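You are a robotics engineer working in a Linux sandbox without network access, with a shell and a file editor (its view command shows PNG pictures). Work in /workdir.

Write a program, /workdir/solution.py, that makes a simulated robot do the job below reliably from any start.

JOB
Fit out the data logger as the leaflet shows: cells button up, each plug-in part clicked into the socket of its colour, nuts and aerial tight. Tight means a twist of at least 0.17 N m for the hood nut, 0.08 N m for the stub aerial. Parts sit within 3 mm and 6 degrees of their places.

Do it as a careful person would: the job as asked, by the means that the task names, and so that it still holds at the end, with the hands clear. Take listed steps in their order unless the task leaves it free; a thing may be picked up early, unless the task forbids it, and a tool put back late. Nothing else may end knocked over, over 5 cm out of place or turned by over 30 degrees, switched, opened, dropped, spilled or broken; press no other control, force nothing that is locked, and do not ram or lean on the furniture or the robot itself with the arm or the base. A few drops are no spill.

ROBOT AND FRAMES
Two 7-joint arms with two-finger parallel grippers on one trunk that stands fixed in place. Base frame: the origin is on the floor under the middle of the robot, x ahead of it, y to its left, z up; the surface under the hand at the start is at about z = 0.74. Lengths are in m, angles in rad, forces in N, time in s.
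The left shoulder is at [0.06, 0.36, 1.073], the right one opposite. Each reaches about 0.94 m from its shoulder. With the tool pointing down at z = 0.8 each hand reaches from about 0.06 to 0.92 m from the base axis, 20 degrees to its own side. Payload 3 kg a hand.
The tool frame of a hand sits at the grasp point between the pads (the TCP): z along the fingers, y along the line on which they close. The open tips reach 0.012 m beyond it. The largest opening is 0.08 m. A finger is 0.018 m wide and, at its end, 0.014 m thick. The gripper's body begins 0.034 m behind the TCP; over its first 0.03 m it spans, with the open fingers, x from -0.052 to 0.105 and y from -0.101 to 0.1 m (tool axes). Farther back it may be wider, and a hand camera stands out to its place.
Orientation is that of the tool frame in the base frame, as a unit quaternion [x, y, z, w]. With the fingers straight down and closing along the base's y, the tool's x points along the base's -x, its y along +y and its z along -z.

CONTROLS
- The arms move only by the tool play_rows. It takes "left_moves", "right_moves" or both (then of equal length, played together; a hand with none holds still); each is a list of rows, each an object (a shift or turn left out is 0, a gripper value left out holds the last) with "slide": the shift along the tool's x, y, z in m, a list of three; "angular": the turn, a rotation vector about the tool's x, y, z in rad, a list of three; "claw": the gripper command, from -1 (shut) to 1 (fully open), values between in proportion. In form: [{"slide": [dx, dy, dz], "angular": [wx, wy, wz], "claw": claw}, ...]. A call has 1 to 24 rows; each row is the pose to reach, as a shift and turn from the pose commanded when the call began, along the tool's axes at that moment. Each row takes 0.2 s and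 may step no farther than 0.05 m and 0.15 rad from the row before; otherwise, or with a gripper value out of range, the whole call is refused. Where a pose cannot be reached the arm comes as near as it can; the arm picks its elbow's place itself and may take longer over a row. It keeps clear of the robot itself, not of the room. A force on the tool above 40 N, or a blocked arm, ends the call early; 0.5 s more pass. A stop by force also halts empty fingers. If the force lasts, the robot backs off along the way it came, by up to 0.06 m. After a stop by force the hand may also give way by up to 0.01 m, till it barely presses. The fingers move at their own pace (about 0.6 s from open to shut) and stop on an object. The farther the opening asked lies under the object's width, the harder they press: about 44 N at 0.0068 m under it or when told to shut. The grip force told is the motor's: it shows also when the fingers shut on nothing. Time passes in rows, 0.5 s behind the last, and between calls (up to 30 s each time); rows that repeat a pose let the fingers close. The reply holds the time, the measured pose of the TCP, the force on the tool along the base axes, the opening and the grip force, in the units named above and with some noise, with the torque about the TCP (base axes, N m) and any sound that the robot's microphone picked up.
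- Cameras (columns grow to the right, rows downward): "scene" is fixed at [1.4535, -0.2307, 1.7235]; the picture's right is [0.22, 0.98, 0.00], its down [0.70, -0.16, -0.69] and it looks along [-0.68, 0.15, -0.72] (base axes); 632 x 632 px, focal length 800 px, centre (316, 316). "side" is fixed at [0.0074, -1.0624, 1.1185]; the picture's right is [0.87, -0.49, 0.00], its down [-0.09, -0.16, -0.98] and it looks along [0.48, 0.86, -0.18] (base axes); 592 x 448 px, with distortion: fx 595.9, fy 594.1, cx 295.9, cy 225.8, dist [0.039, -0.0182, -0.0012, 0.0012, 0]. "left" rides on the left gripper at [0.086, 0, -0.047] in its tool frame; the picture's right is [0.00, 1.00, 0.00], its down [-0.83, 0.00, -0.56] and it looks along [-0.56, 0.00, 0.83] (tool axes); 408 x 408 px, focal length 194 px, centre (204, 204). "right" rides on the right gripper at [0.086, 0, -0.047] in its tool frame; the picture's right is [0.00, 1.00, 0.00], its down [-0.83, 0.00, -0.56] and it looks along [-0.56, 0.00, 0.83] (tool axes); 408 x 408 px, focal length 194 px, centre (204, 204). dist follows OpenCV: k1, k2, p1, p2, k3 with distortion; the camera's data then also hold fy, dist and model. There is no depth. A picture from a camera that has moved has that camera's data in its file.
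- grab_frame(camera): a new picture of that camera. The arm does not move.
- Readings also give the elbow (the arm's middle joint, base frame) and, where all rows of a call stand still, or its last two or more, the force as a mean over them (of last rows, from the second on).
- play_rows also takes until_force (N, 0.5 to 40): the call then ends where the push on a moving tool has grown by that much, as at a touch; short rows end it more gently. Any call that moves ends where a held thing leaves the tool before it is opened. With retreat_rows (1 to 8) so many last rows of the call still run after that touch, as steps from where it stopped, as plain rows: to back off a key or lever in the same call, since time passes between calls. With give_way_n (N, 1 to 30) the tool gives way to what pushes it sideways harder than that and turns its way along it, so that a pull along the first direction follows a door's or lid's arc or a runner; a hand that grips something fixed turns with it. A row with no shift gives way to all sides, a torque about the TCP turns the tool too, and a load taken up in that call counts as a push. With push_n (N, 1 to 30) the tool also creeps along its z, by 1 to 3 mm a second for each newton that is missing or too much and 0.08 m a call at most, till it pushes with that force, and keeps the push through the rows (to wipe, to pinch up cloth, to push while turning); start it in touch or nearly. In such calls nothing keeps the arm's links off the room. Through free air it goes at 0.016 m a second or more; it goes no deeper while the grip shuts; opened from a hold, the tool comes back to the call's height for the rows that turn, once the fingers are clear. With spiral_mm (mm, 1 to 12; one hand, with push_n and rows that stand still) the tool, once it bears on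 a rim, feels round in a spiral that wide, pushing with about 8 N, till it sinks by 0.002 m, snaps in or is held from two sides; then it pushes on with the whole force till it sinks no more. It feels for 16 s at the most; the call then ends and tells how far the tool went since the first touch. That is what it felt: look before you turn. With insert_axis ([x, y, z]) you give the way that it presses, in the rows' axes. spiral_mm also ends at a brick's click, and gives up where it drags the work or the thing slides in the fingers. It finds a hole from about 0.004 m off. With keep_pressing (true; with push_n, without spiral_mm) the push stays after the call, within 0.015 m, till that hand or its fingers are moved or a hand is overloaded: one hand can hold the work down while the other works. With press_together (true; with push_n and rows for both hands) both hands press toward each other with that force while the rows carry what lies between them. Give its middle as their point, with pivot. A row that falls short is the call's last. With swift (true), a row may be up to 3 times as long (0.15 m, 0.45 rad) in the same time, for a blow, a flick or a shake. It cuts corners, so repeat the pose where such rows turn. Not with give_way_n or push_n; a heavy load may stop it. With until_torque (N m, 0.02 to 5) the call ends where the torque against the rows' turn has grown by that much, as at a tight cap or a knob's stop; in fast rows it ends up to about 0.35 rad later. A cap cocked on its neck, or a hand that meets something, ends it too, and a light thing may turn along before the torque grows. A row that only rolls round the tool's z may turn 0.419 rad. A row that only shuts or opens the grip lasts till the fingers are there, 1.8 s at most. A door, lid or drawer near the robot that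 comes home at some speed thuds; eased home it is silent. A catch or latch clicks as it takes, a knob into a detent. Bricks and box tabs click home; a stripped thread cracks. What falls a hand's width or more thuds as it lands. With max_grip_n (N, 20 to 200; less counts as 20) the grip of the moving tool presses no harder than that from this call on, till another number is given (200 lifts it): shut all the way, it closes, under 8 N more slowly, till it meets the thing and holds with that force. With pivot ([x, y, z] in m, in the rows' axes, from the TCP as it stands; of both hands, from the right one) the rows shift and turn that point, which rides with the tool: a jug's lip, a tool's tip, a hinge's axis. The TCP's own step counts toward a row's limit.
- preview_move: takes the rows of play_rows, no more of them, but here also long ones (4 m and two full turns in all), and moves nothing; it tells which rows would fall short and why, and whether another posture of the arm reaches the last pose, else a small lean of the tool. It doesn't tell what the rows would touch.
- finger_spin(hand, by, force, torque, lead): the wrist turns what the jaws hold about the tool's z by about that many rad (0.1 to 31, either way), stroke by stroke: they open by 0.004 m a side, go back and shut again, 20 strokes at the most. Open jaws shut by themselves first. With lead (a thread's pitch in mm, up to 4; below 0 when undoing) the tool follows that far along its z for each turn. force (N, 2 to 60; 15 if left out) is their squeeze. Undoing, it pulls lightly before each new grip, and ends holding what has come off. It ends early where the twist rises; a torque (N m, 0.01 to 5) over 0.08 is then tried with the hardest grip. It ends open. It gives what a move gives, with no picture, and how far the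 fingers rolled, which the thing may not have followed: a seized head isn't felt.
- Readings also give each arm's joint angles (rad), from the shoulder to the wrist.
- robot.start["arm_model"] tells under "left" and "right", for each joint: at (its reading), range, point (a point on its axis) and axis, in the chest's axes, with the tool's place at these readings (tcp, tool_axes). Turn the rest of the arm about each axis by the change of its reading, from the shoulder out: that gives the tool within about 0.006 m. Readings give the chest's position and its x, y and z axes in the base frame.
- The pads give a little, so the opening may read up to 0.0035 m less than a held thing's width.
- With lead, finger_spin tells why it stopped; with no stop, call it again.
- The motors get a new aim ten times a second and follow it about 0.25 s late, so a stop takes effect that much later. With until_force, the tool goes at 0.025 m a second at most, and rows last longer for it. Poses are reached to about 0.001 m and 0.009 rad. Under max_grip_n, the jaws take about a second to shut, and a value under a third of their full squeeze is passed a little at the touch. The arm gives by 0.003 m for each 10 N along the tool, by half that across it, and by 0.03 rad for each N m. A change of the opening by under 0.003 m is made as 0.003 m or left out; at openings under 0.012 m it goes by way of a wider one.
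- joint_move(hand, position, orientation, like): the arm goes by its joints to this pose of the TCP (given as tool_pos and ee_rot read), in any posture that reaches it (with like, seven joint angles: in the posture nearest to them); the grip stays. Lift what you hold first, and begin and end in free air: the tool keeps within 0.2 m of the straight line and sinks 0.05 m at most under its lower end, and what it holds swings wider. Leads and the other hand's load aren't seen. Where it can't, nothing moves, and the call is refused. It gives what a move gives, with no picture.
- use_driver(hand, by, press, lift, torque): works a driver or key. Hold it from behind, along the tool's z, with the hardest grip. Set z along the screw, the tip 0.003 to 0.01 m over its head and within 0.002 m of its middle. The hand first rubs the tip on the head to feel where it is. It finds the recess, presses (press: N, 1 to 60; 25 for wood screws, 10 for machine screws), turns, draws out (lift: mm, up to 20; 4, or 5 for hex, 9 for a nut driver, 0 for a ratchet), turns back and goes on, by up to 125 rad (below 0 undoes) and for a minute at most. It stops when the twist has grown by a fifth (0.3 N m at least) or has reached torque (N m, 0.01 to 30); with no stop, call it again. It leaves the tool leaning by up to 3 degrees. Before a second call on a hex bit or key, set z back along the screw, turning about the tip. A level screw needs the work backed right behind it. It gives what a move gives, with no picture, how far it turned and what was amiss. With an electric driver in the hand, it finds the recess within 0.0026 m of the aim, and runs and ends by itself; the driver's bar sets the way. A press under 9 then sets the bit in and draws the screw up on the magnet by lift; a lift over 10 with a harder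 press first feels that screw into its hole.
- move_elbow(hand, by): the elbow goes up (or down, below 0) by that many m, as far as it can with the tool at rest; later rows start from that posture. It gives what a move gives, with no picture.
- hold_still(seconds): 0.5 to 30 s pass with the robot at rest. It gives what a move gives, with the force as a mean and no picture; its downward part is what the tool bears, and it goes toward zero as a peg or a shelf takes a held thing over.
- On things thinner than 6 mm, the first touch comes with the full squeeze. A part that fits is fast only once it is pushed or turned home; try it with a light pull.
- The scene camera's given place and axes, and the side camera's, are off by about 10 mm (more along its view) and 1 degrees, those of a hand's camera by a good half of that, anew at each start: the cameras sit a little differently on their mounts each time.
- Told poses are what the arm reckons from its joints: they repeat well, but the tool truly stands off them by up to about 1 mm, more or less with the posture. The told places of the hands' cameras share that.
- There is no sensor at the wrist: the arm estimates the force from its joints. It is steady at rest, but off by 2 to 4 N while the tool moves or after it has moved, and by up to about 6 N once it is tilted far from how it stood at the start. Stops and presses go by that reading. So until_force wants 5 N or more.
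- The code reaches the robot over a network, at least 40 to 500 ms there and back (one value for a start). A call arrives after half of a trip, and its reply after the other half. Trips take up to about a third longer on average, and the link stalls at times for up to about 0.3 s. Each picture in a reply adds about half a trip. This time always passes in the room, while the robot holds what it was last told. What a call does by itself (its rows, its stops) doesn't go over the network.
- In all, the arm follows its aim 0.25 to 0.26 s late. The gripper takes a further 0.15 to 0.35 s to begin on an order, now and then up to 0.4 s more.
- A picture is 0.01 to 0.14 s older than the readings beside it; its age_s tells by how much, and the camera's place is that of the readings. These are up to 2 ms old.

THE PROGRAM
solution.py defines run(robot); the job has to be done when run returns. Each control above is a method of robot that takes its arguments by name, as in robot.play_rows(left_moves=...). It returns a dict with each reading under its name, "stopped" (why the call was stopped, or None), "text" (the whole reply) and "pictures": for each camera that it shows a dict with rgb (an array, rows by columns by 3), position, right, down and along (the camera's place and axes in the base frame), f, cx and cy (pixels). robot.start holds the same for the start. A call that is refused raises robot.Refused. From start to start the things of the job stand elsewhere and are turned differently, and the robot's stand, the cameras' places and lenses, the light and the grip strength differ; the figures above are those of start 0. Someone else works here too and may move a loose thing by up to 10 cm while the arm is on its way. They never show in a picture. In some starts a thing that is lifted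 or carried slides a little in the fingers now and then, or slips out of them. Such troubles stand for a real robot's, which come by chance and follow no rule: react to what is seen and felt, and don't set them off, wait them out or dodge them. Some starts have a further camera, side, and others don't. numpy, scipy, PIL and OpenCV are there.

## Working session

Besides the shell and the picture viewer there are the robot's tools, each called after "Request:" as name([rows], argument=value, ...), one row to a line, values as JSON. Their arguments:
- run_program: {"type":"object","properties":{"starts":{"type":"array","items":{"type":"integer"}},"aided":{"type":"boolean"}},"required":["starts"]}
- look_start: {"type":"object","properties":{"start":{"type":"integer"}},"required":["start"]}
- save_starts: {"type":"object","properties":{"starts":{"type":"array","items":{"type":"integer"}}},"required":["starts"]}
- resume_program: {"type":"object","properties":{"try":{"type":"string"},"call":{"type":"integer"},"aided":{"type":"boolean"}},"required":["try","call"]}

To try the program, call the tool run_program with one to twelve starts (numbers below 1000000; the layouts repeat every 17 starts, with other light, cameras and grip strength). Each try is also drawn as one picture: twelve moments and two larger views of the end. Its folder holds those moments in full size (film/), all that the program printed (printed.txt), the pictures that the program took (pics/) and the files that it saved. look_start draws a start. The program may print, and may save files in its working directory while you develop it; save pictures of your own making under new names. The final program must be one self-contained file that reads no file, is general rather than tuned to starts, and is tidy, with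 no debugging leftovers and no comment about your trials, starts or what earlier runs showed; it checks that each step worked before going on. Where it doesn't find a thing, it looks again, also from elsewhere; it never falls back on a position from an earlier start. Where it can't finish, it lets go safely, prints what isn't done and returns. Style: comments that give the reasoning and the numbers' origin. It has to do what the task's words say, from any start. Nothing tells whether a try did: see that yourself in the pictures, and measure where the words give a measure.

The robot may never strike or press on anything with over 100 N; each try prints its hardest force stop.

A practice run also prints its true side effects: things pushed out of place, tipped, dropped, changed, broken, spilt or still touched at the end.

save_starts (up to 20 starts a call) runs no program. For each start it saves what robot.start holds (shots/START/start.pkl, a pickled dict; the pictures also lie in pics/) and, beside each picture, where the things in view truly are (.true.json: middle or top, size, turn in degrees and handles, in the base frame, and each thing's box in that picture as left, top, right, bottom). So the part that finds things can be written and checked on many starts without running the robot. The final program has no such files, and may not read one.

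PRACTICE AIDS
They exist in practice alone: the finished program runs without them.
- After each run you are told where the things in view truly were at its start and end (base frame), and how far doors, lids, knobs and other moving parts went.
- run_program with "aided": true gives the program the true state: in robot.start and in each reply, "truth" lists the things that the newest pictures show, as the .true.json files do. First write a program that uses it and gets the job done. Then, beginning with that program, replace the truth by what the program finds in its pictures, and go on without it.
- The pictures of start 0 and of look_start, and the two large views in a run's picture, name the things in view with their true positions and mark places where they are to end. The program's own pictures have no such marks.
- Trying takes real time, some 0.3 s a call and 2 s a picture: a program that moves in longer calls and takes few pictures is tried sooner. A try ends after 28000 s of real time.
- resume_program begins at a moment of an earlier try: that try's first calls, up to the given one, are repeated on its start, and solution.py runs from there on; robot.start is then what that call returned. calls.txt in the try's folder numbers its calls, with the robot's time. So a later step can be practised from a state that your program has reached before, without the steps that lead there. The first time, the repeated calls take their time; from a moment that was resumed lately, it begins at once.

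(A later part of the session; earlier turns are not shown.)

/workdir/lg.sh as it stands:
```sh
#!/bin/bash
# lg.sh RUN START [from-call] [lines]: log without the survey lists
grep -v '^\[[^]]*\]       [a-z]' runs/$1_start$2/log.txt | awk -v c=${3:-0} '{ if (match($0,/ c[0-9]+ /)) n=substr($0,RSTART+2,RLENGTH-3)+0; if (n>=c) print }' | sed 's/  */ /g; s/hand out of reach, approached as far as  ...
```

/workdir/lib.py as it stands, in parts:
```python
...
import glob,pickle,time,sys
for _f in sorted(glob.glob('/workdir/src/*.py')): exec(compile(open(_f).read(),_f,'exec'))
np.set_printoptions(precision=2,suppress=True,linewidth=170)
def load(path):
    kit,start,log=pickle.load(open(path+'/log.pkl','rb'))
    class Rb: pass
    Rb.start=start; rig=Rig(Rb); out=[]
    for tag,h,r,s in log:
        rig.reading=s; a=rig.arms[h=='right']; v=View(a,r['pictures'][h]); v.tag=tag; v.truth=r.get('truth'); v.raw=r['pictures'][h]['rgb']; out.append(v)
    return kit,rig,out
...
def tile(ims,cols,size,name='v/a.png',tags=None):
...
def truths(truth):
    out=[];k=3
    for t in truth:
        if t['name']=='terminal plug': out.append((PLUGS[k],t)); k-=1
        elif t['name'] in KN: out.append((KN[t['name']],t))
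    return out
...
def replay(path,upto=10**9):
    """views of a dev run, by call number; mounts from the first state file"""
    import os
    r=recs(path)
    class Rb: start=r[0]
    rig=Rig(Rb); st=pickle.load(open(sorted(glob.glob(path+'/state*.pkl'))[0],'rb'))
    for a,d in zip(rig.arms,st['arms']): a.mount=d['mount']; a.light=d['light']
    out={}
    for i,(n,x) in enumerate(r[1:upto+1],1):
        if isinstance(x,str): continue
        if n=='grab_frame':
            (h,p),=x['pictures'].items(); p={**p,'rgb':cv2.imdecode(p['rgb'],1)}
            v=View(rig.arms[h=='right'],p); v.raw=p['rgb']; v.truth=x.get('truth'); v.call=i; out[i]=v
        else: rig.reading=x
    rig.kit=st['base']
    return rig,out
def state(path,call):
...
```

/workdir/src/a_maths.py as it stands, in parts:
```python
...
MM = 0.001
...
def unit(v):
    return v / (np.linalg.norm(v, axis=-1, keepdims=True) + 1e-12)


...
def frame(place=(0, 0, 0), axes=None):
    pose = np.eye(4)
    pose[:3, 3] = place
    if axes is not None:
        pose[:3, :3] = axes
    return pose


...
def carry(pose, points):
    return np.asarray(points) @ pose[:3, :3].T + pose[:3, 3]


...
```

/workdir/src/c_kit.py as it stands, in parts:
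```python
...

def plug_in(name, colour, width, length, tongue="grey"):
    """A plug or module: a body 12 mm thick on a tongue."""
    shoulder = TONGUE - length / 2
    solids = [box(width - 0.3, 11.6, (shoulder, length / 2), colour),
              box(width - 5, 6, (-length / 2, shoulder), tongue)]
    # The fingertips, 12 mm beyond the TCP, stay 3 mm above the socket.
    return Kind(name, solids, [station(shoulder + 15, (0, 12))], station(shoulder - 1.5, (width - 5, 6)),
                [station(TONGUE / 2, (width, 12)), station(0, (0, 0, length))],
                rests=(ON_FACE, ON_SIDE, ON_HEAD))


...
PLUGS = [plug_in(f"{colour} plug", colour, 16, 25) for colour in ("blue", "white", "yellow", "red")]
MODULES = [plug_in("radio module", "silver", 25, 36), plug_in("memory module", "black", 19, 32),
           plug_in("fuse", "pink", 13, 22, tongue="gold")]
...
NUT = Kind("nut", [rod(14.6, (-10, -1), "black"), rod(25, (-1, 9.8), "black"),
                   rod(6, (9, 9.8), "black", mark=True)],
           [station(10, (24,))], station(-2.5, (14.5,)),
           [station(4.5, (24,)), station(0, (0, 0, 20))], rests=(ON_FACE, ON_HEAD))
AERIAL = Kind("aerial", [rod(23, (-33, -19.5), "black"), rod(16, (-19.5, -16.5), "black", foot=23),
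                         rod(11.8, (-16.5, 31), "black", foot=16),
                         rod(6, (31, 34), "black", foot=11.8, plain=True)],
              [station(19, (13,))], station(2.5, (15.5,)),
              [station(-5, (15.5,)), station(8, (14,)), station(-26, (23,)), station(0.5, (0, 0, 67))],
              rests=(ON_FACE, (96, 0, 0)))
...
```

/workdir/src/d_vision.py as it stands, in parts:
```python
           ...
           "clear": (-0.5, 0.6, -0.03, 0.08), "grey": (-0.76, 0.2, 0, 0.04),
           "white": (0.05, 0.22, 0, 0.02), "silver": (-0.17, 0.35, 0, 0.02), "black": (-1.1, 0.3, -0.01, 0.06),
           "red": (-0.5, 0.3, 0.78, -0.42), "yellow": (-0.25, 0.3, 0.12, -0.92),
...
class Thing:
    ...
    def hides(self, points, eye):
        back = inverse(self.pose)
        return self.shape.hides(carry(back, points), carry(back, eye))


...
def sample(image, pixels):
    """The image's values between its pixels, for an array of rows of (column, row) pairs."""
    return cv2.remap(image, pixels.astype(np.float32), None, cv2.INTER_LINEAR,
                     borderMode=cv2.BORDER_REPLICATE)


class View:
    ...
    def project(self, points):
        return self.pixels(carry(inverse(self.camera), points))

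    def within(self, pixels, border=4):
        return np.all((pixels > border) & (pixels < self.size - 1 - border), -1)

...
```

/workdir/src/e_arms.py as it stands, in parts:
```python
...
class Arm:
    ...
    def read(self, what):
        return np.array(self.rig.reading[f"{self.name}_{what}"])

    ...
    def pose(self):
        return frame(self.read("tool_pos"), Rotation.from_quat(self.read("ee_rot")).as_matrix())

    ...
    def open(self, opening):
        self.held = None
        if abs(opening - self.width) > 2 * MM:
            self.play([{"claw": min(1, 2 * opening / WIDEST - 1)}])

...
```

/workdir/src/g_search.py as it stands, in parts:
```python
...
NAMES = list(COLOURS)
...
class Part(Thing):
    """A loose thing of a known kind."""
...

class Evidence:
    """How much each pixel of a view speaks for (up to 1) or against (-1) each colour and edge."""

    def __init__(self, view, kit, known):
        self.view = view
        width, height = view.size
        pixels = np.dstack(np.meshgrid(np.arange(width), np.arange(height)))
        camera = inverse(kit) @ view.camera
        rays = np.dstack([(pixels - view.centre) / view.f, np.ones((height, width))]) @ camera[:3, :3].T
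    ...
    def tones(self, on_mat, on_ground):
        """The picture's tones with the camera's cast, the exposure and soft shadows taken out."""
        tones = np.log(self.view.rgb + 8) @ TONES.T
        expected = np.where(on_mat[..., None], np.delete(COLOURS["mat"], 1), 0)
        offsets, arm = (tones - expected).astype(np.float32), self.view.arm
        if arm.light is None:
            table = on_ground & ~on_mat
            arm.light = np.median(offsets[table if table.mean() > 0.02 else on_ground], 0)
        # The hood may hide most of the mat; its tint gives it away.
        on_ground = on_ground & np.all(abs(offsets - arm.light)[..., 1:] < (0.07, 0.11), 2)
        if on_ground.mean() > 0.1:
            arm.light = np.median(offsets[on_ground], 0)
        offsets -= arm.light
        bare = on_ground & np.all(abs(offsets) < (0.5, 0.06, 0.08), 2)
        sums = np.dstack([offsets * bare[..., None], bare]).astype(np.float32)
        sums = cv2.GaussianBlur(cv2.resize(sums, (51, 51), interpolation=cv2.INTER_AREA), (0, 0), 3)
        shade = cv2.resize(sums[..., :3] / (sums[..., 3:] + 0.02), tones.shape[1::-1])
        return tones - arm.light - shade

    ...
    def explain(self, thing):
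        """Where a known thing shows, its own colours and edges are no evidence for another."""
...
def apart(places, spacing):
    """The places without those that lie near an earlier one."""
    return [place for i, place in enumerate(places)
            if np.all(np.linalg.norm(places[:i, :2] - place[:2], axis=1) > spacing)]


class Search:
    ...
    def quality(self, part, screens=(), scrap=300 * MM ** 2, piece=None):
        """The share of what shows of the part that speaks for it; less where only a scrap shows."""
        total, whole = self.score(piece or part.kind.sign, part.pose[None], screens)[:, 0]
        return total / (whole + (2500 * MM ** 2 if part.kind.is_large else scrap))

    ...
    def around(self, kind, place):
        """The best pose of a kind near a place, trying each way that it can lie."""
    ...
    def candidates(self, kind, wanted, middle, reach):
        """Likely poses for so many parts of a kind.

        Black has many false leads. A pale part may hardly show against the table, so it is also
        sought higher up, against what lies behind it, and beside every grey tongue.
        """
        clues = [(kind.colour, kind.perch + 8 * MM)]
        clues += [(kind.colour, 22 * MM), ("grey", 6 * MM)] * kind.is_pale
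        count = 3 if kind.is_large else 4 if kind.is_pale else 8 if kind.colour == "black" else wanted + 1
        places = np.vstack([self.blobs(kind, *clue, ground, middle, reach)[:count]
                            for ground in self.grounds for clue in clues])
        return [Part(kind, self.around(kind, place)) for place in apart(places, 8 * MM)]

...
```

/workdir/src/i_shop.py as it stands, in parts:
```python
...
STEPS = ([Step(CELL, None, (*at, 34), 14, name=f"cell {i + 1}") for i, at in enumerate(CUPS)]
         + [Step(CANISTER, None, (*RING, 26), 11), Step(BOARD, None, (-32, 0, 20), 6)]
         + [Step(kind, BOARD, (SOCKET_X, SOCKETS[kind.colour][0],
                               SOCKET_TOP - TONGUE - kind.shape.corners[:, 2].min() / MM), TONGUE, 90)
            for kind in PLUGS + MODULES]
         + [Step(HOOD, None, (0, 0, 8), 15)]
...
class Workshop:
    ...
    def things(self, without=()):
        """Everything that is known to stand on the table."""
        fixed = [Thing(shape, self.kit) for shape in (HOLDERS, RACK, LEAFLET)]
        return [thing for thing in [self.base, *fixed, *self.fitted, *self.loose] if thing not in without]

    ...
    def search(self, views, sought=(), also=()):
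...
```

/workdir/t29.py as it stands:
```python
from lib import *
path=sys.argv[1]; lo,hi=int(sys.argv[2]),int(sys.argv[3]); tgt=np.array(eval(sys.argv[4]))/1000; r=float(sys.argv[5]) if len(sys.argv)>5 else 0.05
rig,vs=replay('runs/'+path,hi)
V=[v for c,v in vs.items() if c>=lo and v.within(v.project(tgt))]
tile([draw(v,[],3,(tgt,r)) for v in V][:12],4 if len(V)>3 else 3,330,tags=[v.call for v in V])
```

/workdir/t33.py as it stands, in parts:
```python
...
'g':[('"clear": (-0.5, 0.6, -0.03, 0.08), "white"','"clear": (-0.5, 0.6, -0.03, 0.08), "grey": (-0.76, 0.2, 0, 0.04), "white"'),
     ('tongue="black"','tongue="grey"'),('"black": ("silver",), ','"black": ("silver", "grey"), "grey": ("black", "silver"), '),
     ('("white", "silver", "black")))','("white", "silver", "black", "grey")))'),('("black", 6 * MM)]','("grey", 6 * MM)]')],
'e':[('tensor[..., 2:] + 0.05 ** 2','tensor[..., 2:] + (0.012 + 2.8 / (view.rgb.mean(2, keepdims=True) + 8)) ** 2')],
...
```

```bash
cd /workdir && W=190 ./lg.sh 019 45 290 110 | grep -v -E "call play_rows .'until_force': (8|32). -> stopped in row [0-9]+ \((left|right) hand\): the force on the tool changed"
```

```text
[ 508.1 c295 p87] inspect 3 cell [ 802.2 -283.5 765.3] q 0.43 ERR [0.2 0.5 0.3] tilt 0/0 moved 1.7
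[ 508.1 c295 p87] pick cell right fit cost 0.5/0.0 yaw 24 lean 0 w 26/35 at [ 802.2 -283.4 786.3]
[ 514.2 c299 p88] track cell moved [-0.2 0.2 -0.1 0. -0. -0.1] q 0.45 ERR [-0. 0.7 0.2] tilt 0/0
[ 528.0 c308 p89] track cell moved [ 0.1 0.1 -0.3 -0.2 -0. -0. ] q 0.36 ERR [-0.7 0.4 0.6] tilt 0/0
[ 528.0 c308 p89] track cell moved [ 0.1 0.1 -0.3 -0.2 -0.1 -0. ] q 0.36 ERR [-0.7 0.4 0.6] tilt 0/0
[ 536.1 c312 p89] push: before [0. 0.1 0.2] after [1. 1. 0.1] 
[ 536.1 c312 p89] inserted True [1. 1. 0.1]
[ 539.2 c316 p90] track cell moved [ 0.3 -0.1 1.1 -0.7 0. 0.1] q 0.33 ERR [-0.9 -0.9 1.4] tilt 1/0
[ 539.2 c316 p90] FITTED cell 2
[ 539.2 c316 p90] STEP cell 3 cpu 166
[ 555.2 c326 p93] inspect 3 cell [760.9 -38.7 775.5] q 0.50 ERR [-0.1 0.3 0.5] tilt 0/0 moved 0.5
[ 555.2 c326 p93] pick cell right fit cost 0.3/0.0 yaw 45 lean 0 w 26/35 at [760.9 -38.7 796.5]
[ 560.5 c330 p94] track cell moved [-0.3 -0.3 0.2 0. -0. -0.2] q 0.49 ERR [-0.4 0. 0.7] tilt 0/0
[ 570.9 c339 p95] track cell moved [ 0.4 0.1 1. 0. -0.1 -0. ] q 0.51 ERR [0.4 0.7 0.6] tilt 0/1
[ 570.9 c339 p95] track cell moved [ 0.4 0.1 1. 0. -0.1 -0. ] q 0.51 ERR [0.4 0.7 0.6] tilt 0/1
[ 579.0 c343 p95] push: before [0.2 0.2 0.3] after [0.1 0.6 0.3] 
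[ 579.0 c343 p95] inserted True [0.4 0.7 0.3]
[ 582.7 c347 p96] track cell moved [-0.4 -0.5 1.6 -0.4 0.1 -0.2] q 0.51 ERR [-1.3 -1.1 1.8] tilt 0/0
[ 582.7 c347 p96] FITTED cell 3
[ 582.7 c347 p96] STEP cell 4 cpu 169
[ 602.5 c359 p98] TROUBLE in travel : the right hand met something
[ 643.2 c391 p108] found 1 of 1 in 10 views
[ 643.2 c391 p108] + aerial [678.1 7.3 775.1] q 0.15
[ 659.8 c401 p111] track aerial moved [-4.3 1.1 -4.2 1.8 -0.4 2. ] q -0.08 
[ 659.8 c401 p111] inspect 0 aerial [673.8 8.4 771. ] q -0.08 moved 6.1
[ 659.8 c401 p111] found 0 of 1 in 10 views
[ 730.0 c451 p127] found 1 of 1 in 22 views
[ 730.0 c451 p127] + aerial [811.8 -35.2 752.7] q 0.16
[ 756.1 c462 p130] inspect 3 aerial [812.1 -82.4 751.3] q 0.21 moved 47.2
[ 756.1 c462 p130] survey missing []
[ 756.1 c462 p130] STEP cell 4 cpu 191
[ 778.4 c475 p132] TROUBLE in travel : the right hand met something
[ 778.4 c475 p132] STEP cell 4 cpu 192
[ 797.8 c486 p134] TROUBLE in travel : the right hand met something
[ 797.8 c486 p134] STEP cell 4 cpu 192
[ 818.1 c499 p137] inspect 3 cell [ 846.2 -174.6 765.2] q 0.38 ERR [0.2 0.4 0.2] tilt 0/0 moved 1.9
[ 818.1 c499 p137] pick cell right move cost 4.5/0.5 yaw 34 lean 15 w 26/35 at [ 845.5 -175.1 780.1]
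[ 826.9 c505 p138] track cell moved [ 0. 0.5 -0.1 0. -0. -0.2] q 0.46 ERR [0.2 0.9 0.1] tilt 0/0
[ 842.5 c514 p139] track cell moved [-0.3 0. -0.7 0. -0.3 -0. ] q 0.46 ERR [-0.4 -0.9 0.1] tilt 0/0
[ 842.5 c514 p139] track cell moved [-0.3 0. -0.7 -0. -0.5 -0. ] q 0.46 ERR [-0.4 -0.8 0.2] tilt 0/0
[ 847.8 c518 p139] parked cell [419.6 60.7 765.3] q 0.46 ERR [ -0.4 -0.3 -30.7] tilt 0/0
[ 847.8 c518 p139] STEP cell 4 cpu 195
[ 864.0 c529 p142] inspect 3 cell [420.1 61.5 765.7] q 0.30 ERR [0.1 0.5 0.7] tilt 0/0 moved 1.0
[ 864.0 c529 p142] pick cell left fit cost 0.0/0.0 yaw -63 lean 0 w 26/35 at [420.1 61.5 786.7]
[ 869.9 c533 p143] track cell moved [ 0.1 -0.2 0. -0.1 0. -0.3] q 0.50 ERR [0.2 0.3 0.8] tilt 0/0
[ 881.0 c542 p144] track cell moved [-0.5 -0.1 0.2 0.2 -0.1 0. ] q 0.56 ERR [-0. -0.4 -0.1] tilt 0/0
[ 881.0 c542 p144] track cell moved [-0.5 -0.1 0.2 0.2 -0.2 0. ] q 0.56 ERR [-0. -0.4 -0.1] tilt 0/0
[ 889.4 c546 p144] push: before [ 0.4 -0. 0.4] after [ 0.9 -0.2 0.4] 
[ 889.4 c546 p144] inserted True [ 1.4 -0.2 0.4]
[ 893.0 c550 p145] track cell moved [ 0.3 0.7 1.5 0.1 0.1 -0.1] q 0.54 ERR [-0.4 1.3 1.5] tilt 0/0
[ 893.0 c550 p145] FITTED cell 4
[ 893.0 c550 p145] STEP desiccant canister cpu 196
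[ 910.8 c563 p148] inspect 3 desiccant canister [ 719. -143.3 767.6] q 0.58 ERR [-0. 0.7 -0.6] tilt 0/0 moved 0.3
[ 910.8 c563 p148] pick desiccant canister right fit cost 0.1/0.0 yaw 71 lean 0 w 20/29 at [ 719. -143.3 784.6]
[ 917.3 c567 p149] track desiccant canister moved [-0.4 -0.2 -0.1 0. -0. -0.1] q 0.56 ERR [-0.4 0.5 -0.7] tilt 0/0
[ 928.4 c576 p150] track desiccant canister moved [-1. 0.1 1. -0. -0.1 -0. ] q 0.61 ERR [ 0.3 0.6 -0.8] tilt 0/0
[ 928.4 c576 p150] track desiccant canister moved [-1. 0.1 0.9 -0. -0.5 -0. ] q 0.61 ERR [ 0.3 0.7 -0.7] tilt 0/0
[ 936.9 c580 p150] push: before [ 0. 0.4 -0.8] after [ 0.2 0.9 -1.1] 
[ 936.9 c580 p150] inserted True [ 0.3 1.2 -1.1]
[ 940.0 c584 p151] track desiccant canister moved [-0.2 -0.2 -0.2 -1. -0.1 0. ] q 0.62 ERR [-0.3 0.1 -0.3] tilt 1/0
[ 940.0 c584 p151] FITTED desiccant canister
[ 940.0 c584 p151] STEP circuit board cpu 199
[ 957.7 c595 p154] inspect 3 circuit board [757. 90.1 762.1] q 0.45 ERR [ 0. 0.1 -0.3] tilt 0/0 moved 1.2
[ 957.7 c595 p154] pick circuit board left fit cost 1.4/1.2 yaw -90 lean 0 w 12/22 at [751.1 116.2 778.1]
[ 964.3 c599 p155] track circuit board moved [-0.3 0.1 -0.1 -0.1 0. -0.1] q 0.42 ERR [-0.3 0.2 -0.4] tilt 0/0
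[ 973.0 c605 p155] TEST DROP circuit board [651. 108.8 863.7]
[ 977.4 c608 p155] TROUBLE in travel : the circuit board has left the fingers
[ 988.8 c618 p158] found 1 of 1 in 3 views
[ 988.8 c618 p158] + circuit board [694.8 79. 755.1] q 0.18 ERR [ 0.8 -2. 2.7] tilt 0/166
[ 999.5 c627 p161] inspect 3 circuit board [694.6 80.6 758.8] q 0.19 ERR [ 1.3 -0.4 6.4] tilt 7/166 moved 4.1
[ 999.5 c627 p161] STEP circuit board cpu 204
[1011.0 c636 p164] track cell moved [ 0.5 0.9 0.4 -0. -0.1 -0. ] q 0.48 ERR [0.1 0.6 0.8] tilt 0/0
[1020.6 c645 p167] track cell moved [ 0.8 1. 0.5 -0.3 0.1 -0. ] q 0.48 ERR [-0.1 0. 0.8] tilt 0/0
[1030.2 c654 p170] track cell moved [ 1. 0.7 0.4 -0.5 -0.2 -0.4] q 0.48 ERR [-0.3 -0.4 0.6] tilt 0/0
[1039.8 c663 p173] track cell moved [ 0.7 -0.7 0.7 -0.2 -0.5 0.3] q 0.49 ERR [ 0.3 -0.4 0.7] tilt 1/0
[1049.5 c672 p176] track desiccant canister moved [-0. 0.4 -0.4 -0.4 -0.3 -0.2] q 0.59 ERR [-0.3 0.5 -0.5] tilt 0/0
[1059.9 c681 p179] inspect 3 circuit board [694.6 80.7 759.4] q 0.20 ERR [ 1.4 -0.3 6.9] tilt 8/166 moved 0.6
[1059.9 c681 p179] pick circuit board right fit cost 2.7/2.3 yaw 87 lean 8 w 12/18 at [687.6 10.9 776.1]
[1071.2 c686 p180] track circuit board moved [ 0.2 2. -0.1 0. 0. -0.1] q 0.04 ERR [1.6 1.6 6.8] tilt 8/166
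[1071.2 c686 p180] TROUBLE in pick : the circuit board seems to have moved
[1087.9 c697 p183] found 1 of 1 in 3 views
[1087.9 c697 p183] + circuit board [694.6 80.8 758. ] q 0.21 ERR [ 0.6 -0.2 5.6] tilt 0/166
[1099.3 c706 p186] inspect 3 circuit board [694.6 80.7 759.6] q 0.21 ERR [ 1.4 -0.3 7.2] tilt 8/166 moved 1.7
[1099.3 c706 p186] STEP circuit board cpu 212
[1110.5 c715 p189] inspect 3 circuit board [694.5 80.5 759.8] q 0.19 ERR [ 1.2 -0.5 7.3] tilt 8/166 moved 0.3
[1110.5 c715 p189] pick circuit board right fit cost 2.7/2.3 yaw 87 lean 8 w 12/18 at [687.3 10.8 776.5]
[1122.0 c720 p190] track circuit board moved [ 0.4 1.8 -0.3 0. 0. -0.1] q 0.04 ERR [1.6 1.3 7. ] tilt 8/166
[1127.5 c724 p190] TROUBLE in pick : the fingers closed to 0 mm, not 12 mm
[1127.5 c724 p190] STEP circuit board cpu 215
[1146.6 c737 p193] inspect 3 circuit board [698.9 80.7 758.6] q 0.21 ERR [-0. -0.3 6.2] tilt 0/171 moved 4.6
[1146.6 c737 p193] pick circuit board left fit cost 4.1/3.6 yaw -92 lean 5 w 12/22 at [690.4 11. 777.6]
[1155.9 c741 p194] track circuit board moved [ 0.1 -0.6 -0.3 0. 0. 0.2] q 0.12 ERR [ 0. -0.9 5.8] tilt 0/171
[1161.3 c745 p194] TROUBLE in pick : the fingers closed to 0 mm, not 12 mm
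[1161.3 c745 p194] SKIPPED circuit board
[1168.8 c749 p194] END cpu 217
```

```bash
cd /workdir && cat rec.py | head -30; python rec.py runs/019_start45 right 354 360 | cut -c1-260; python rec.py runs/019_start45 right 472 476 | cut -c1-260; grep -E "found|\+ |      [a-z]+ .*q 0|inspect|survey|STEP" runs/019_start45/log.txt | head -62 | sed 's/  */ /g' | cut -c1-140
```

```text
import pickle,sys,numpy as np
def recs(path):
    f=open(path+'/rec.pkl','rb'); out=[pickle.load(f)]
    while True:
        try: out.append(pickle.load(f))
        except EOFError: return out
if __name__=='__main__':
    r=recs(sys.argv[1]); h=sys.argv[2]
    for i in range(int(sys.argv[3]),int(sys.argv[4])+1):
        n,x=r[i]
        if isinstance(x,str) or n=='grab_frame': print(i,n,x if isinstance(x,str) else ''); continue
        print(i,n,round(x['time_s'],1),np.round(np.array(x[h+'_tool_pos'])*1000,1),x[h+'_ee_rot'],'F',x[h+'_contact_force'],'w',x[h+'_width'],'q',x[h+'_joint angles'],x['stopped'])
        if len(sys.argv)>5: print('    ',x['text'][:int(sys.argv[5])])
354 play_rows 596.9 [ 799.4 -131.   848.1] [0.966, -0.258, -0.001, 0.001] F [-1.7, -0.5, 1.4] w 0.08 q [0.305, 1.009, -0.01, 1.073, 0.01, 1.061, -2.323] None
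355 hold_still 598.0 [ 799.4 -131.   848.3] [0.966, -0.258, -0.001, 0.001] F [-1.7, -0.4, 1.3] w 0.08 q [0.305, 1.009, -0.01, 1.073, 0.01, 1.061, -2.323] None
356 grab_frame 
357 play_rows 599.2 [ 799.3 -131.7  862.1] [0.966, -0.258, -0.001, 0.001] F [-1.0, 1.1, 1.0] w 0.08 q [0.304, 0.986, -0.009, 1.079, 0.009, 1.079, -2.323] None
358 joint_move 601.1 [ 750.2 -174.1  832.8] [0.859, -0.495, 0.116, 0.064] F [-1.9, 0.8, -0.9] w 0.08 q [0.309, 0.784, -0.005, 1.548, -0.367, 0.782, -1.532] None
359 play_rows 602.5 [ 750.1 -174.8  825.6] [0.858, -0.498, 0.108, 0.067] F [-2.0, 0.5, 0.4] w 0.08 q [0.302, 0.801, 0.002, 1.532, -0.356, 0.791, -1.536] stopped in row 2 (right hand): the force on the tool changed by as much as was asked; the commanded pose no
360 joint_move 605.8 [ 749.8 -174.4  826. ] [0.858, -0.498, 0.109, 0.066] F [-2.9, 1.8, -0.1] w 0.08 q [0.304, 0.799, 0.002, 1.536, -0.358, 0.789, -1.536] None
472 grab_frame 
473 play_rows 775.0 [ 799.6 -131.9  862. ] [0.966, -0.258, -0.001, -0.001] F [-2.8, 1.2, -0.3] w 0.08 q [0.3, 0.984, -0.003, 1.082, 0.005, 1.075, -2.323] None
474 joint_move 776.9 [ 750.2 -174.5  832.6] [0.86, -0.494, 0.114, 0.064] F [-3.1, 1.8, -0.7] w 0.08 q [0.305, 0.785, -0.002, 1.548, -0.365, 0.78, -1.538] None
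475 play_rows 778.4 [ 750.  -174.1  826.2] [0.858, -0.497, 0.113, 0.065] F [-0.8, 0.9, -0.9] w 0.08 q [0.307, 0.798, -0.003, 1.541, -0.365, 0.778, -1.527] stopped in row 2 (right hand): the force on the tool changed by as much as was asked; the commanded pose 
476 joint_move 782.0 [ 860.8 -124.4  901. ] [0.0, 0.966, 0.001, 0.258] F [-2.3, -0.1, -1.2] w 0.08 q [0.311, 0.913, -0.026, 1.286, -0.286, 0.457, 0.525] None
[ 77.9 c60 p19] found 17 of 17 in 18 views
[ 77.9 c60 p19] hood [674.5 388.8 750.4] q 0.43 ERR [ 0.4 -0.3 -0.4] tilt 0/0
[ 77.9 c60 p19] circuit board [756.4 89.5 762.9] q 0.51 ERR [-0.6 -0.5 0.5] tilt 0/0
[ 77.9 c60 p19] cell [760.5 -39.4 775.9] q 0.48 ERR [-0.5 -0.4 0.9] tilt 0/0
[ 77.9 c60 p19] cell [ 764.7 -130.5 775.9] q 0.44 ERR [-0.3 -0.5 0.9] tilt 0/0
[ 77.9 c60 p19] cell [ 845.1 -175.6 766.3] q 0.38 ERR [-0.9 -0.6 1.3] tilt 0/0
[ 77.9 c60 p19] desiccant canister [ 718.5 -144.5 768.5] q 0.60 ERR [-0.5 -0.5 0.3] tilt 0/0
[ 77.9 c60 p19] cell [ 801. -284. 766.4] q 0.39 ERR [-1. 0. 1.4] tilt 0/0
[ 77.9 c60 p19] fuse [509.4 -76.2 756.4] q 0.46 ERR [-0.6 -0.2 0.4] tilt 90/90
[ 77.9 c60 p19] yellow plug [ 560.5 -137.6 756.3] q 0.40 ERR [-0.5 -0.6 0.3] tilt 90/90
[ 77.9 c60 p19] blue plug [ 507.4 -110.1 756.3] q 0.42 ERR [ 0.4 -0.1 0.3] tilt 90/90
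[ 77.9 c60 p19] red plug [ 399.7 -221.5 746.1] q 0.43 ERR [-1.3 0.5 0.1] tilt 90/90
[ 77.9 c60 p19] aerial [690.8 -87.8 762. ] q 0.27
[ 77.9 c60 p19] nut [ 704.8 -190.4 761.4] q 0.31 ERR [ 37.8 -92.4 1.5] tilt 180/0
[ 77.9 c60 p19] memory module [ 566.4 -266.4 756.3] q 0.43 ERR [-0.6 -0.4 0.3] tilt 90/90
[ 77.9 c60 p19] nut [681. 26.8 776. ] q 0.21 ERR [-24.1 111.8 16. ] tilt 90/0
[ 77.9 c60 p19] white plug [544.2 -96.1 755.9] q 0.36 ERR [ 0.2 -0.1 -0.1] tilt 90/90
[ 77.9 c60 p19] radio module [ 627.6 -277.8 753.3] q 0.36 ERR [-0.4 -0.8 0.3] tilt 79/79
[ 122.1 c71 p22] inspect 0 aerial [690.2 -88.7 765.3] q 0.06 moved 3.4
[ 137.3 c81 p25] inspect 0 nut [678.7 26.2 774.8] q -0.20 ERR [-26.4 111.2 14.8] tilt 88/0 moved 2.7
[ 137.3 c81 p25] found 2 of 2 in 18 views
[ 137.3 c81 p25] + nut [666.8 -98.2 760.1] q 0.48 ERR [-0.2 -0.2 0. ] tilt 0/0
[ 137.3 c81 p25] + aerial [686.5 41.7 774.3] q 0.22
[ 162.0 c90 p28] inspect 0 aerial [683.3 39.8 770.2] q -0.14 moved 5.5
[ 162.0 c90 p28] found 1 of 1 in 18 views
[ 162.0 c90 p28] + aerial [686.5 48.2 776. ] q 0.22
[ 182.7 c99 p31] inspect 0 aerial [684.4 48.3 774.7] q -0.23 moved 2.5
[ 182.7 c99 p31] found 1 of 1 in 18 views
[ 182.7 c99 p31] + aerial [690.5 40.9 775.6] q 0.20
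[ 203.4 c108 p34] inspect 0 aerial [685.6 42. 772.1] q -0.19 moved 6.1
[ 267.1 c158 p50] found 0 of 1 in 22 views
[ 333.1 c208 p66] found 1 of 1 in 22 views
[ 333.1 c208 p66] + aerial [715.5 -63.5 759. ] q 0.19
[ 358.3 c218 p69] inspect 0 aerial [716.1 -63.1 760.7] q -0.26 moved 1.9
[ 358.3 c218 p69] found 1 of 1 in 22 views
[ 358.3 c218 p69] + aerial [696.8 -65.4 764.1] q 0.17
[ 384.4 c229 p72] inspect 0 aerial [696.9 -65.8 763.6] q -0.18 moved 0.6
[ 384.4 c229 p72] found 1 of 1 in 22 views
[ 384.4 c229 p72] + aerial [728.3 -72.8 760.2] q 0.20
[ 414.0 c242 p75] inspect 0 aerial [727.1 -72.8 763.9] q -0.24 moved 3.9
[ 414.0 c242 p75] found 1 of 1 in 22 views
[ 414.0 c242 p75] + aerial [675.6 75.2 779.8] q 0.19
[ 441.7 c252 p78] inspect 0 aerial [672.3 74.9 777.5] q -0.03 moved 4.1
[ 441.7 c252 p78] survey missing ['aerial']
[ 441.7 c252 p78] STEP cell 1 cpu 157
[ 465.0 c264 p81] inspect 3 cell [ 765. -129.6 775.4] q 0.49 ERR [0. 0.4 0.4] tilt 0/0 moved 0.4
[ 494.2 c285 p84] STEP cell 2 cpu 162
[ 508.1 c295 p87] inspect 3 cell [ 802.2 -283.5 765.3] q 0.43 ERR [0.2 0.5 0.3] tilt 0/0 moved 1.7
[ 539.2 c316 p90] STEP cell 3 cpu 166
[ 555.2 c326 p93] inspect 3 cell [760.9 -38.7 775.5] q 0.50 ERR [-0.1 0.3 0.5] tilt 0/0 moved 0.5
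[ 582.7 c347 p96] STEP cell 4 cpu 169
[ 643.2 c391 p108] found 1 of 1 in 10 views
[ 643.2 c391 p108] + aerial [678.1 7.3 775.1] q 0.15
[ 659.8 c401 p111] inspect 0 aerial [673.8 8.4 771. ] q -0.08 moved 6.1
[ 659.8 c401 p111] found 0 of 1 in 10 views
[ 730.0 c451 p127] found 1 of 1 in 22 views
[ 730.0 c451 p127] + aerial [811.8 -35.2 752.7] q 0.16
[ 756.1 c462 p130] inspect 3 aerial [812.1 -82.4 751.3] q 0.21 moved 47.2
[ 756.1 c462 p130] survey missing []
[ 756.1 c462 p130] STEP cell 4 cpu 191
[ 778.4 c475 p132] STEP cell 4 cpu 192
[ 797.8 c486 p134] STEP cell 4 cpu 192
```

```bash
cd /workdir && python t29.py 019_start45 1 260 "(705,-170,770)" 0.10
```

```text
(no output)
```

View /workdir/v/a.png

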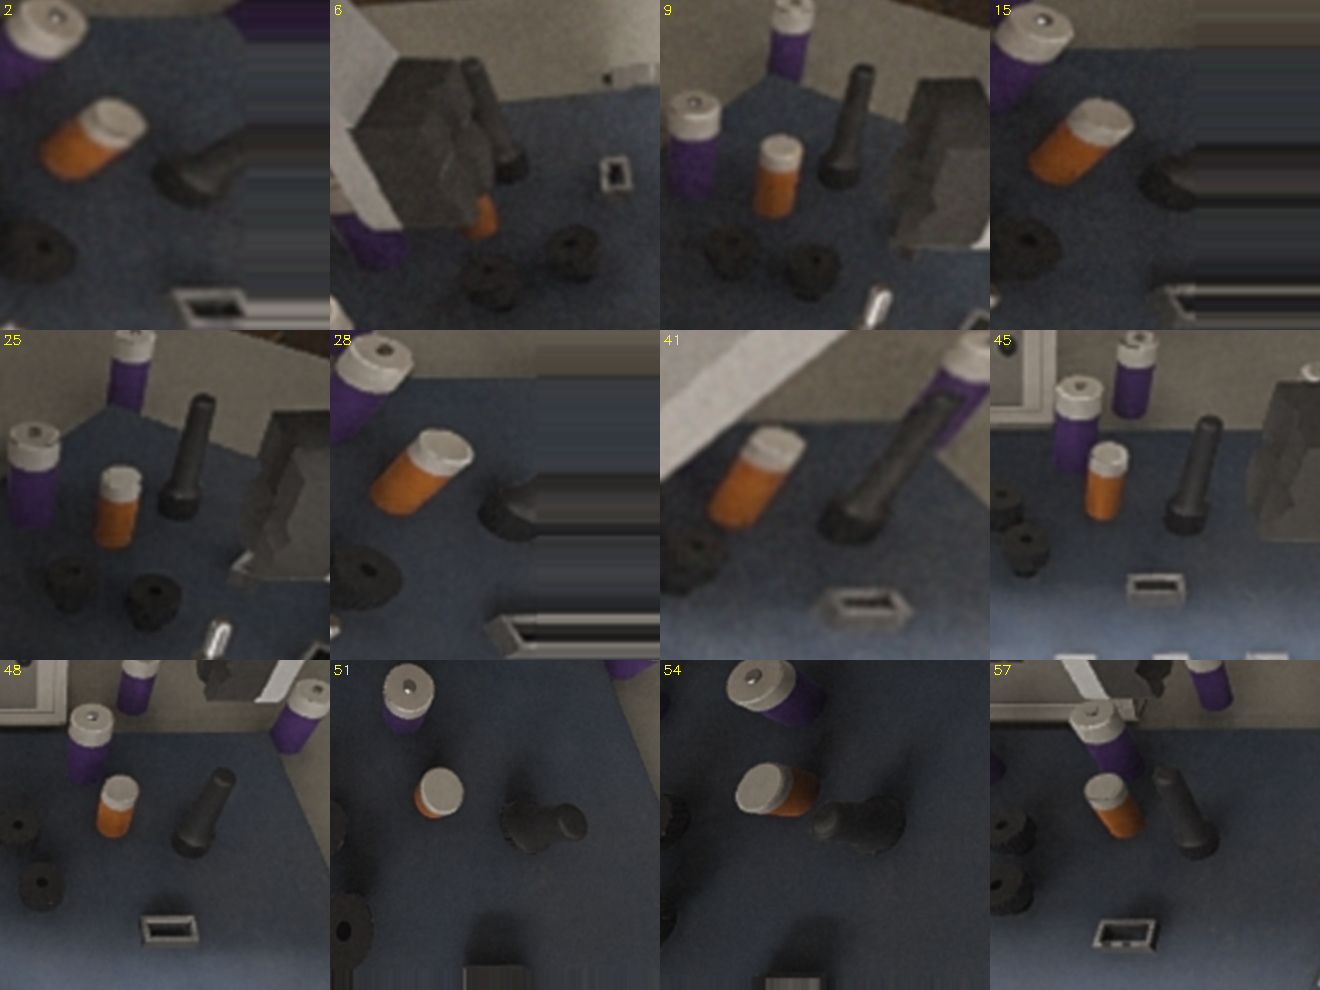

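```bash
cd /workdir && cp src/g_search.py v/g_old.py && python - <<'EOF'
def sub(f,a,b):
    s=open(f).read(); assert s.count(a)==1,(f,a,s.count(a)); open(f,'w').write(s.replace(a,b))
g='src/g_search.py'
sub(g,'''        bare = on_ground & np.all(abs(offsets) < (0.5, 0.06, 0.08), 2)
        sums = np.dstack([offsets * bare[..., None], bare]).astype(np.float32)
        sums = cv2.GaussianBlur(cv2.resize(sums, (51, 51), interpolation=cv2.INTER_AREA), (0, 0), 3)
        shade = cv2.resize(sums[..., :3] / (sums[..., 3:] + 0.02), tones.shape[1::-1])
''','''        # The shelf's shadow is as dark as a black part, but much wider: the second pass tells them apart.
        shade = 0
        for depth in (1.2, 0.4):
            bare = on_ground & np.all(abs(offsets - shade) < (depth, 0.06, 0.08), 2)
            sums = np.dstack([offsets * bare[..., None], bare]).astype(np.float32)
            sums = cv2.GaussianBlur(cv2.resize(sums, (51, 51), interpolation=cv2.INTER_AREA), (0, 0), 3)
            shade = cv2.resize(sums[..., :3] / (sums[..., 3:] + 0.02), tones.shape[1::-1])
''')
EOF
cat > t34.py <<'EOF'
from lib import *
path='runs/'+sys.argv[1]; calls=eval(sys.argv[2]); rig,vs=replay(path,max(calls)); w=state(path,10**4); w.loose=[]; w.fitted=[]
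ims=[];tags=[]
ns=dict(globals()); exec(open('v/g_old.py').read(),ns)
for E in (None,ns['Evidence'],Evidence):
  for c in calls:
    v=vs[c]
    if E is None: ims.append(v.raw[::-1,::-1,::-1]); tags.append(c); continue
    keep={}; orig=E.tones
    def t(self,*a): keep['t']=orig(self,*a); return keep['t']
    E.tones=t; e=E(v,w.kit,w.things()); E.tones=orig
    g=np.uint8(np.clip((keep['t'][...,0]+1.5)*130,0,255)); b=e.colours[...,NAMES.index('black')]
    im=np.dstack([g,g,np.maximum(g,np.uint8(np.clip(b,0,1)*255))]); ims.append(im[::-1,::-1]); tags.append(c)
tile(ims,len(calls),330,tags=tags)
EOF
python t34.py 019_start45 "[25,45,48,51,54]"
```

```text
(no output)
```

View /workdir/v/a.png

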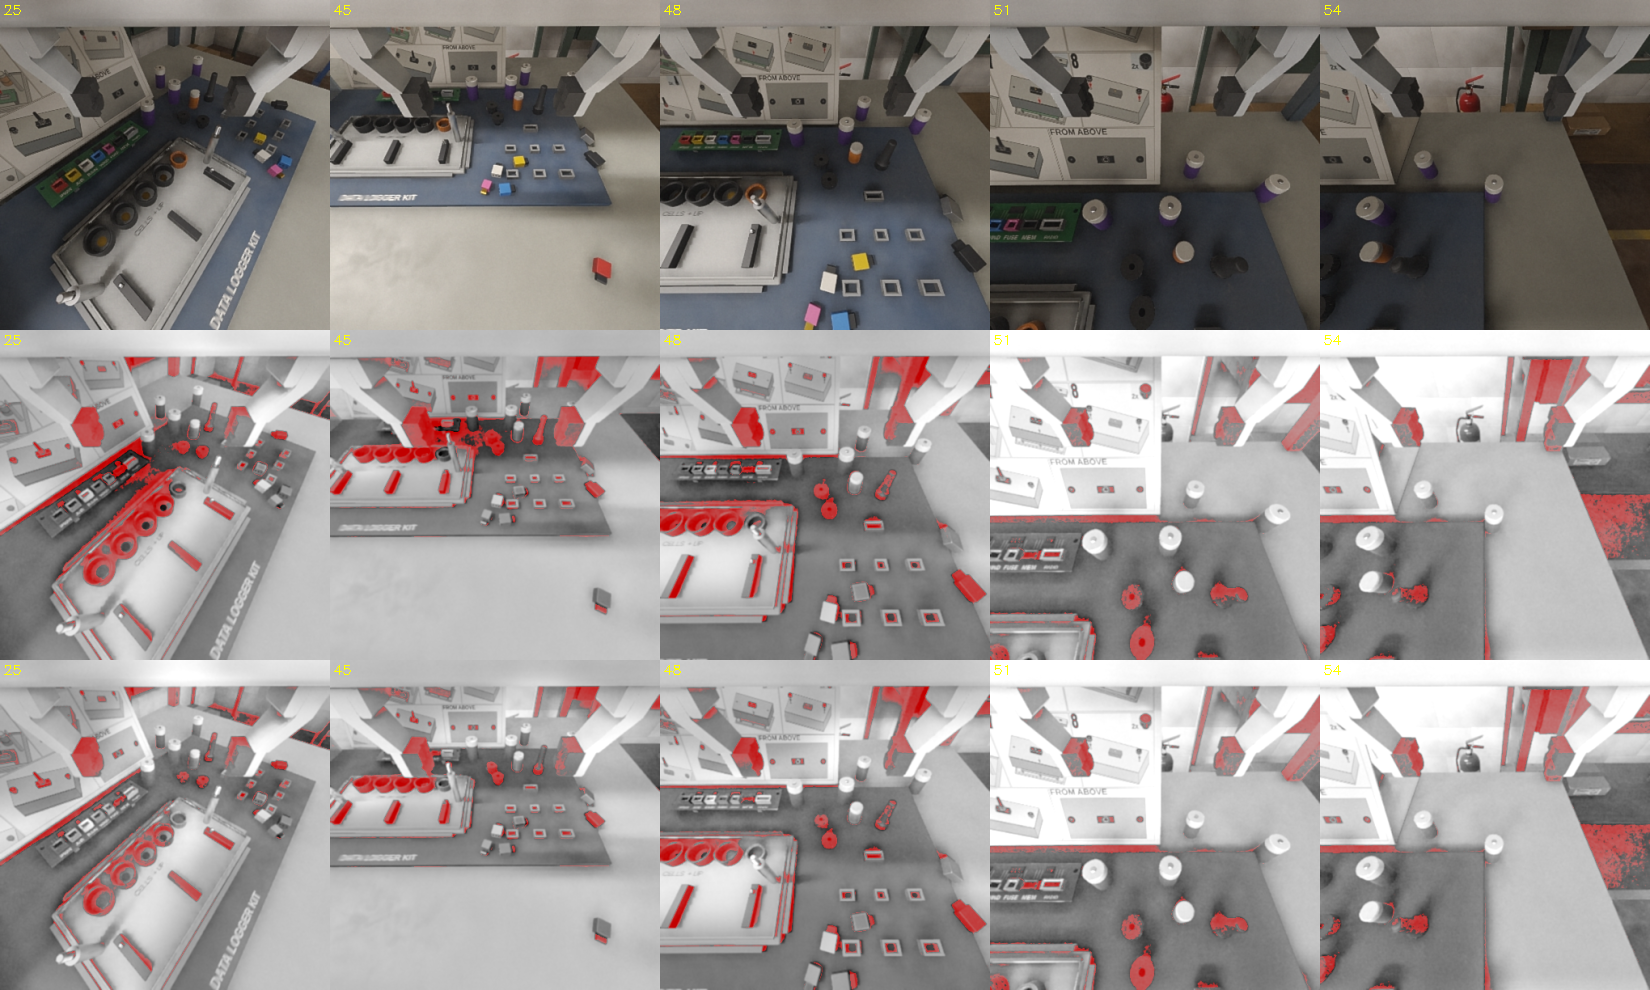

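```bash
cd /workdir && cat > t35.py <<'EOF'
from lib import *
ALL=[s.kind for s in STEPS]
for path in sys.argv[1:]:
    p='runs/'+path; rig,vs=replay(p,60); w=state(p,10**4); w.loose=[]; w.fitted=[]; w.arms=rig.arms
    V=list(vs.values())[1:19]; T={}; orig=Evidence.tones
    def t(self,*a): T[self.view]=orig(self,*a); return T[self.view]
    Evidence.tones=t; s=w.search(V); Evidence.tones=orig
    parts=[Part(k,s.around(k,np.array(t['centre']))) for k,t in truths(rig.robot.start['truth']) if k.colour=='black']
    f=sorted(glob.glob(p+'/state*.pkl'))[0]; parts+=[q for q in state(p,int(f[-8:-4])).loose if q.kind is AERIAL]
    if path=='019_start45': parts.append(Part(AERIAL,frame((0.705,-0.191,0.783))))
    out=[]
    for q in parts:
        pts,nr,ar,col=q.shape.skin; W=carry(q.pose,pts); N=nr@q.pose[:3,:3].T; vals=[]
        for v in V:
            vis=(np.sum(N*unit(v.eye-W),1)>0.6)&~q.hides(W,v.eye)&~v.hand.hides(W,v.eye)&v.within(v.project(W))&(col==NAMES.index('black'))
            if vis.any() and np.linalg.norm(v.eye-q.place)<0.33: vals.append(sample(T[v],v.project(W[vis])[None])[0])
        if vals:
            vals=np.vstack(vals); out.append(f'{q.name[:3]} {np.percentile(vals[:,0],[15,50,85])} b{np.median(vals[:,2]):.2f} q{s.quality(q):.2f}')
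    print(path[4:],' | '.join(out),flush=True)
EOF
(python t35.py 019_start{33,35,37,39} > v/o1.txt 2>&1 &  python t35.py 019_start{40,41,45,48} > v/o2.txt 2>&1; wait); cat v/o1.txt v/o2.txt
```

```text
start33 hoo [-1.04 -0.96 -0.83] b0.02 q0.48 | mem [-0.91 -0.71 -0.62] b0.06 q0.39 | nut [-1.4  -0.99 -0.88] b0.07 q0.47 | nut [-1.39 -0.95 -0.9 ] b0.07 q0.49 | aer [-1.03 -0.76 -0.59] b0.07 q0.39
start35 hoo [-1.06 -0.97 -0.84] b0.04 q0.45 | mem [-1.25 -0.8  -0.77] b0.05 q0.35 | nut [-1.45 -0.98 -0.92] b0.06 q0.46 | nut [-1.42 -1.   -0.92] b0.07 q0.46 | aer [-1.17 -0.85 -0.67] b0.06 q0.40
start37 hoo [-1.05 -0.98 -0.83] b0.04 q0.49 | mem [-0.9  -0.82 -0.78] b0.06 q0.45 | nut [-1.25 -0.91 -0.3 ] b0.05 q0.34 | nut [-1.37 -0.99 -0.94] b0.06 q0.48 | aer [-1.2  -0.89 -0.68] b0.07 q0.39
start39 hoo [-1.07 -1.01 -0.87] b0.04 q0.47 | mem [-0.53 -0.47 -0.37] b0.04 q0.25 | nut [-1.3  -0.96 -0.91] b0.07 q0.43 | nut [-1.44 -1.04 -0.89] b0.06 q0.42 | aer [-1.17 -0.93 -0.75] b0.08 q0.35
start40 hoo [-1.13 -0.95 -0.76] b0.04 q0.49 | mem [-0.76 -0.71 -0.69] b0.06 q0.44 | nut [-1.2  -0.94 -0.81] b0.07 q0.38 | nut [-1.12 -0.92 -0.79] b0.07 q0.39 | aer [-0.95 -0.85 -0.74] b0.09 q0.24
start41 hoo [-1.03 -0.95 -0.8 ] b0.03 q0.46 | mem [-0.7  -0.66 -0.64] b0.04 q0.44 | nut [-1.5  -1.   -0.85] b0.07 q0.48 | nut [-1.53 -1.01 -0.9 ] b0.06 q0.49 | aer [-1.13 -0.84 -0.61] b0.08 q0.38
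start45 hoo [-1.16 -1.07 -0.99] b0.00 q0.45 | mem [-1.   -0.81 -0.7 ] b0.06 q0.40 | nut [-1.03 -0.82 -0.76] b0.09 q0.25 | nut [-1.23 -0.95 -0.85] b0.07 q0.37 | aer [-0.97 -0.76 -0.64] b0.10 q0.18
start48 hoo [-1.06 -0.93 -0.78] b0.02 q0.47 | mem [-0.94 -0.81 -0.71] b0.05 q0.42 | nut [-1.33 -0.93 -0.79] b0.06 q0.47 | nut [-1.34 -1.   -0.89] b0.06 q0.47 | aer [-1.06 -0.94 -0.8 ] b0.05 q0.42
```

```bash
cd /workdir && cat > t36.py <<'EOF'
import sys,glob,pickle
V=sys.argv[1]
def black(l,s): return [('"black": (-1.1, 0.3, -0.01, 0.06)',f'"black": ({l}, {s}, -0.01, 0.065)')]
SUBS={'a':black(-0.95,0.3),'b':black(-0.88,0.27),'c':black(-0.85,0.33),
'n':[('tongue="grey"','tongue="black"'),('("grey", 6 * MM)]','("black", 6 * MM)]')]}
src=''.join(open(f).read() for f in sorted(glob.glob('/workdir/src/*.py')))
for k in V.strip('0'):
    for a,b in SUBS[k]: assert src.count(a)==1,a; src=src.replace(a,b)
exec(src); exec(open('lib.py').read().split('\n',3)[3])
import os
R={}
for path in '019_start39 019_start40 019_start45 019_start37 018_start17 016_start12'.split():
    p='runs/'+path; rig,vs=replay(p,60); w=state(p,10**4); w.loose=[]; w.fitted=[]; w.arms=rig.arms
    Vs=list(vs.values())[1:19]; s=w.search(Vs); f=f'v/true_{path}.pkl'; K=[x.kind for x in STEPS]
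    if not os.path.exists(f):
        st=sorted(glob.glob(p+'/state*.pkl'))[0]; old=state(p,int(st[-8:-4])).loose
        parts=[q for q in old if q.kind not in (NUT,MODULES[1])]
        parts+=[Part(k,s.around(k,np.array(t['centre']))) for k,t in truths(rig.robot.start['truth']) if k in (NUT,MODULES[1])]
        if path=='019_start45': parts.append(Part(AERIAL,frame((0.705,-0.191,0.783))))
        pickle.dump([(K.index(q.kind),q.pose) for q in parts],open(f,'wb'))
    parts=[Part(K[i],P) for i,P in pickle.load(open(f,'rb'))]
    hard=(NUT,AERIAL,MODULES[1],MODULES[0],PLUGS[1])
    for e in s.evidence:
        e.weights*=e.on_table
        for t in w.things()+[q for q in parts if q.kind not in hard]: e.explain(t)
    for q in parts:
        if q.kind in hard: R.setdefault(q.name,[[],[]])[0].append(s.quality(q))
    for e in s.evidence:
        for q in parts:
            if q.kind in hard: e.explain(q)
    for k in hard: R[k.name][1].append(max([s.quality(x) for x in s.candidates(k,1,carry(w.kit,(-0.04,-0.04,0)),(0.33,0.49))],default=-1))
for k,(t,f) in R.items(): print(V,k[:6],'true',np.sort(t)[:6],'false',-np.sort(-np.array(f)))
EOF
( (python t36.py 0; python t36.py bn) > v/o1.txt 2>&1 & (sleep 100; python t36.py a; python t36.py cn) > v/o2.txt 2>&1; wait); cat v/o1.txt v/o2.txt
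```

```text
Still running in the background as job /tmp/bash_jobs.1000/d4f37df3f50d (pid 16197).
```

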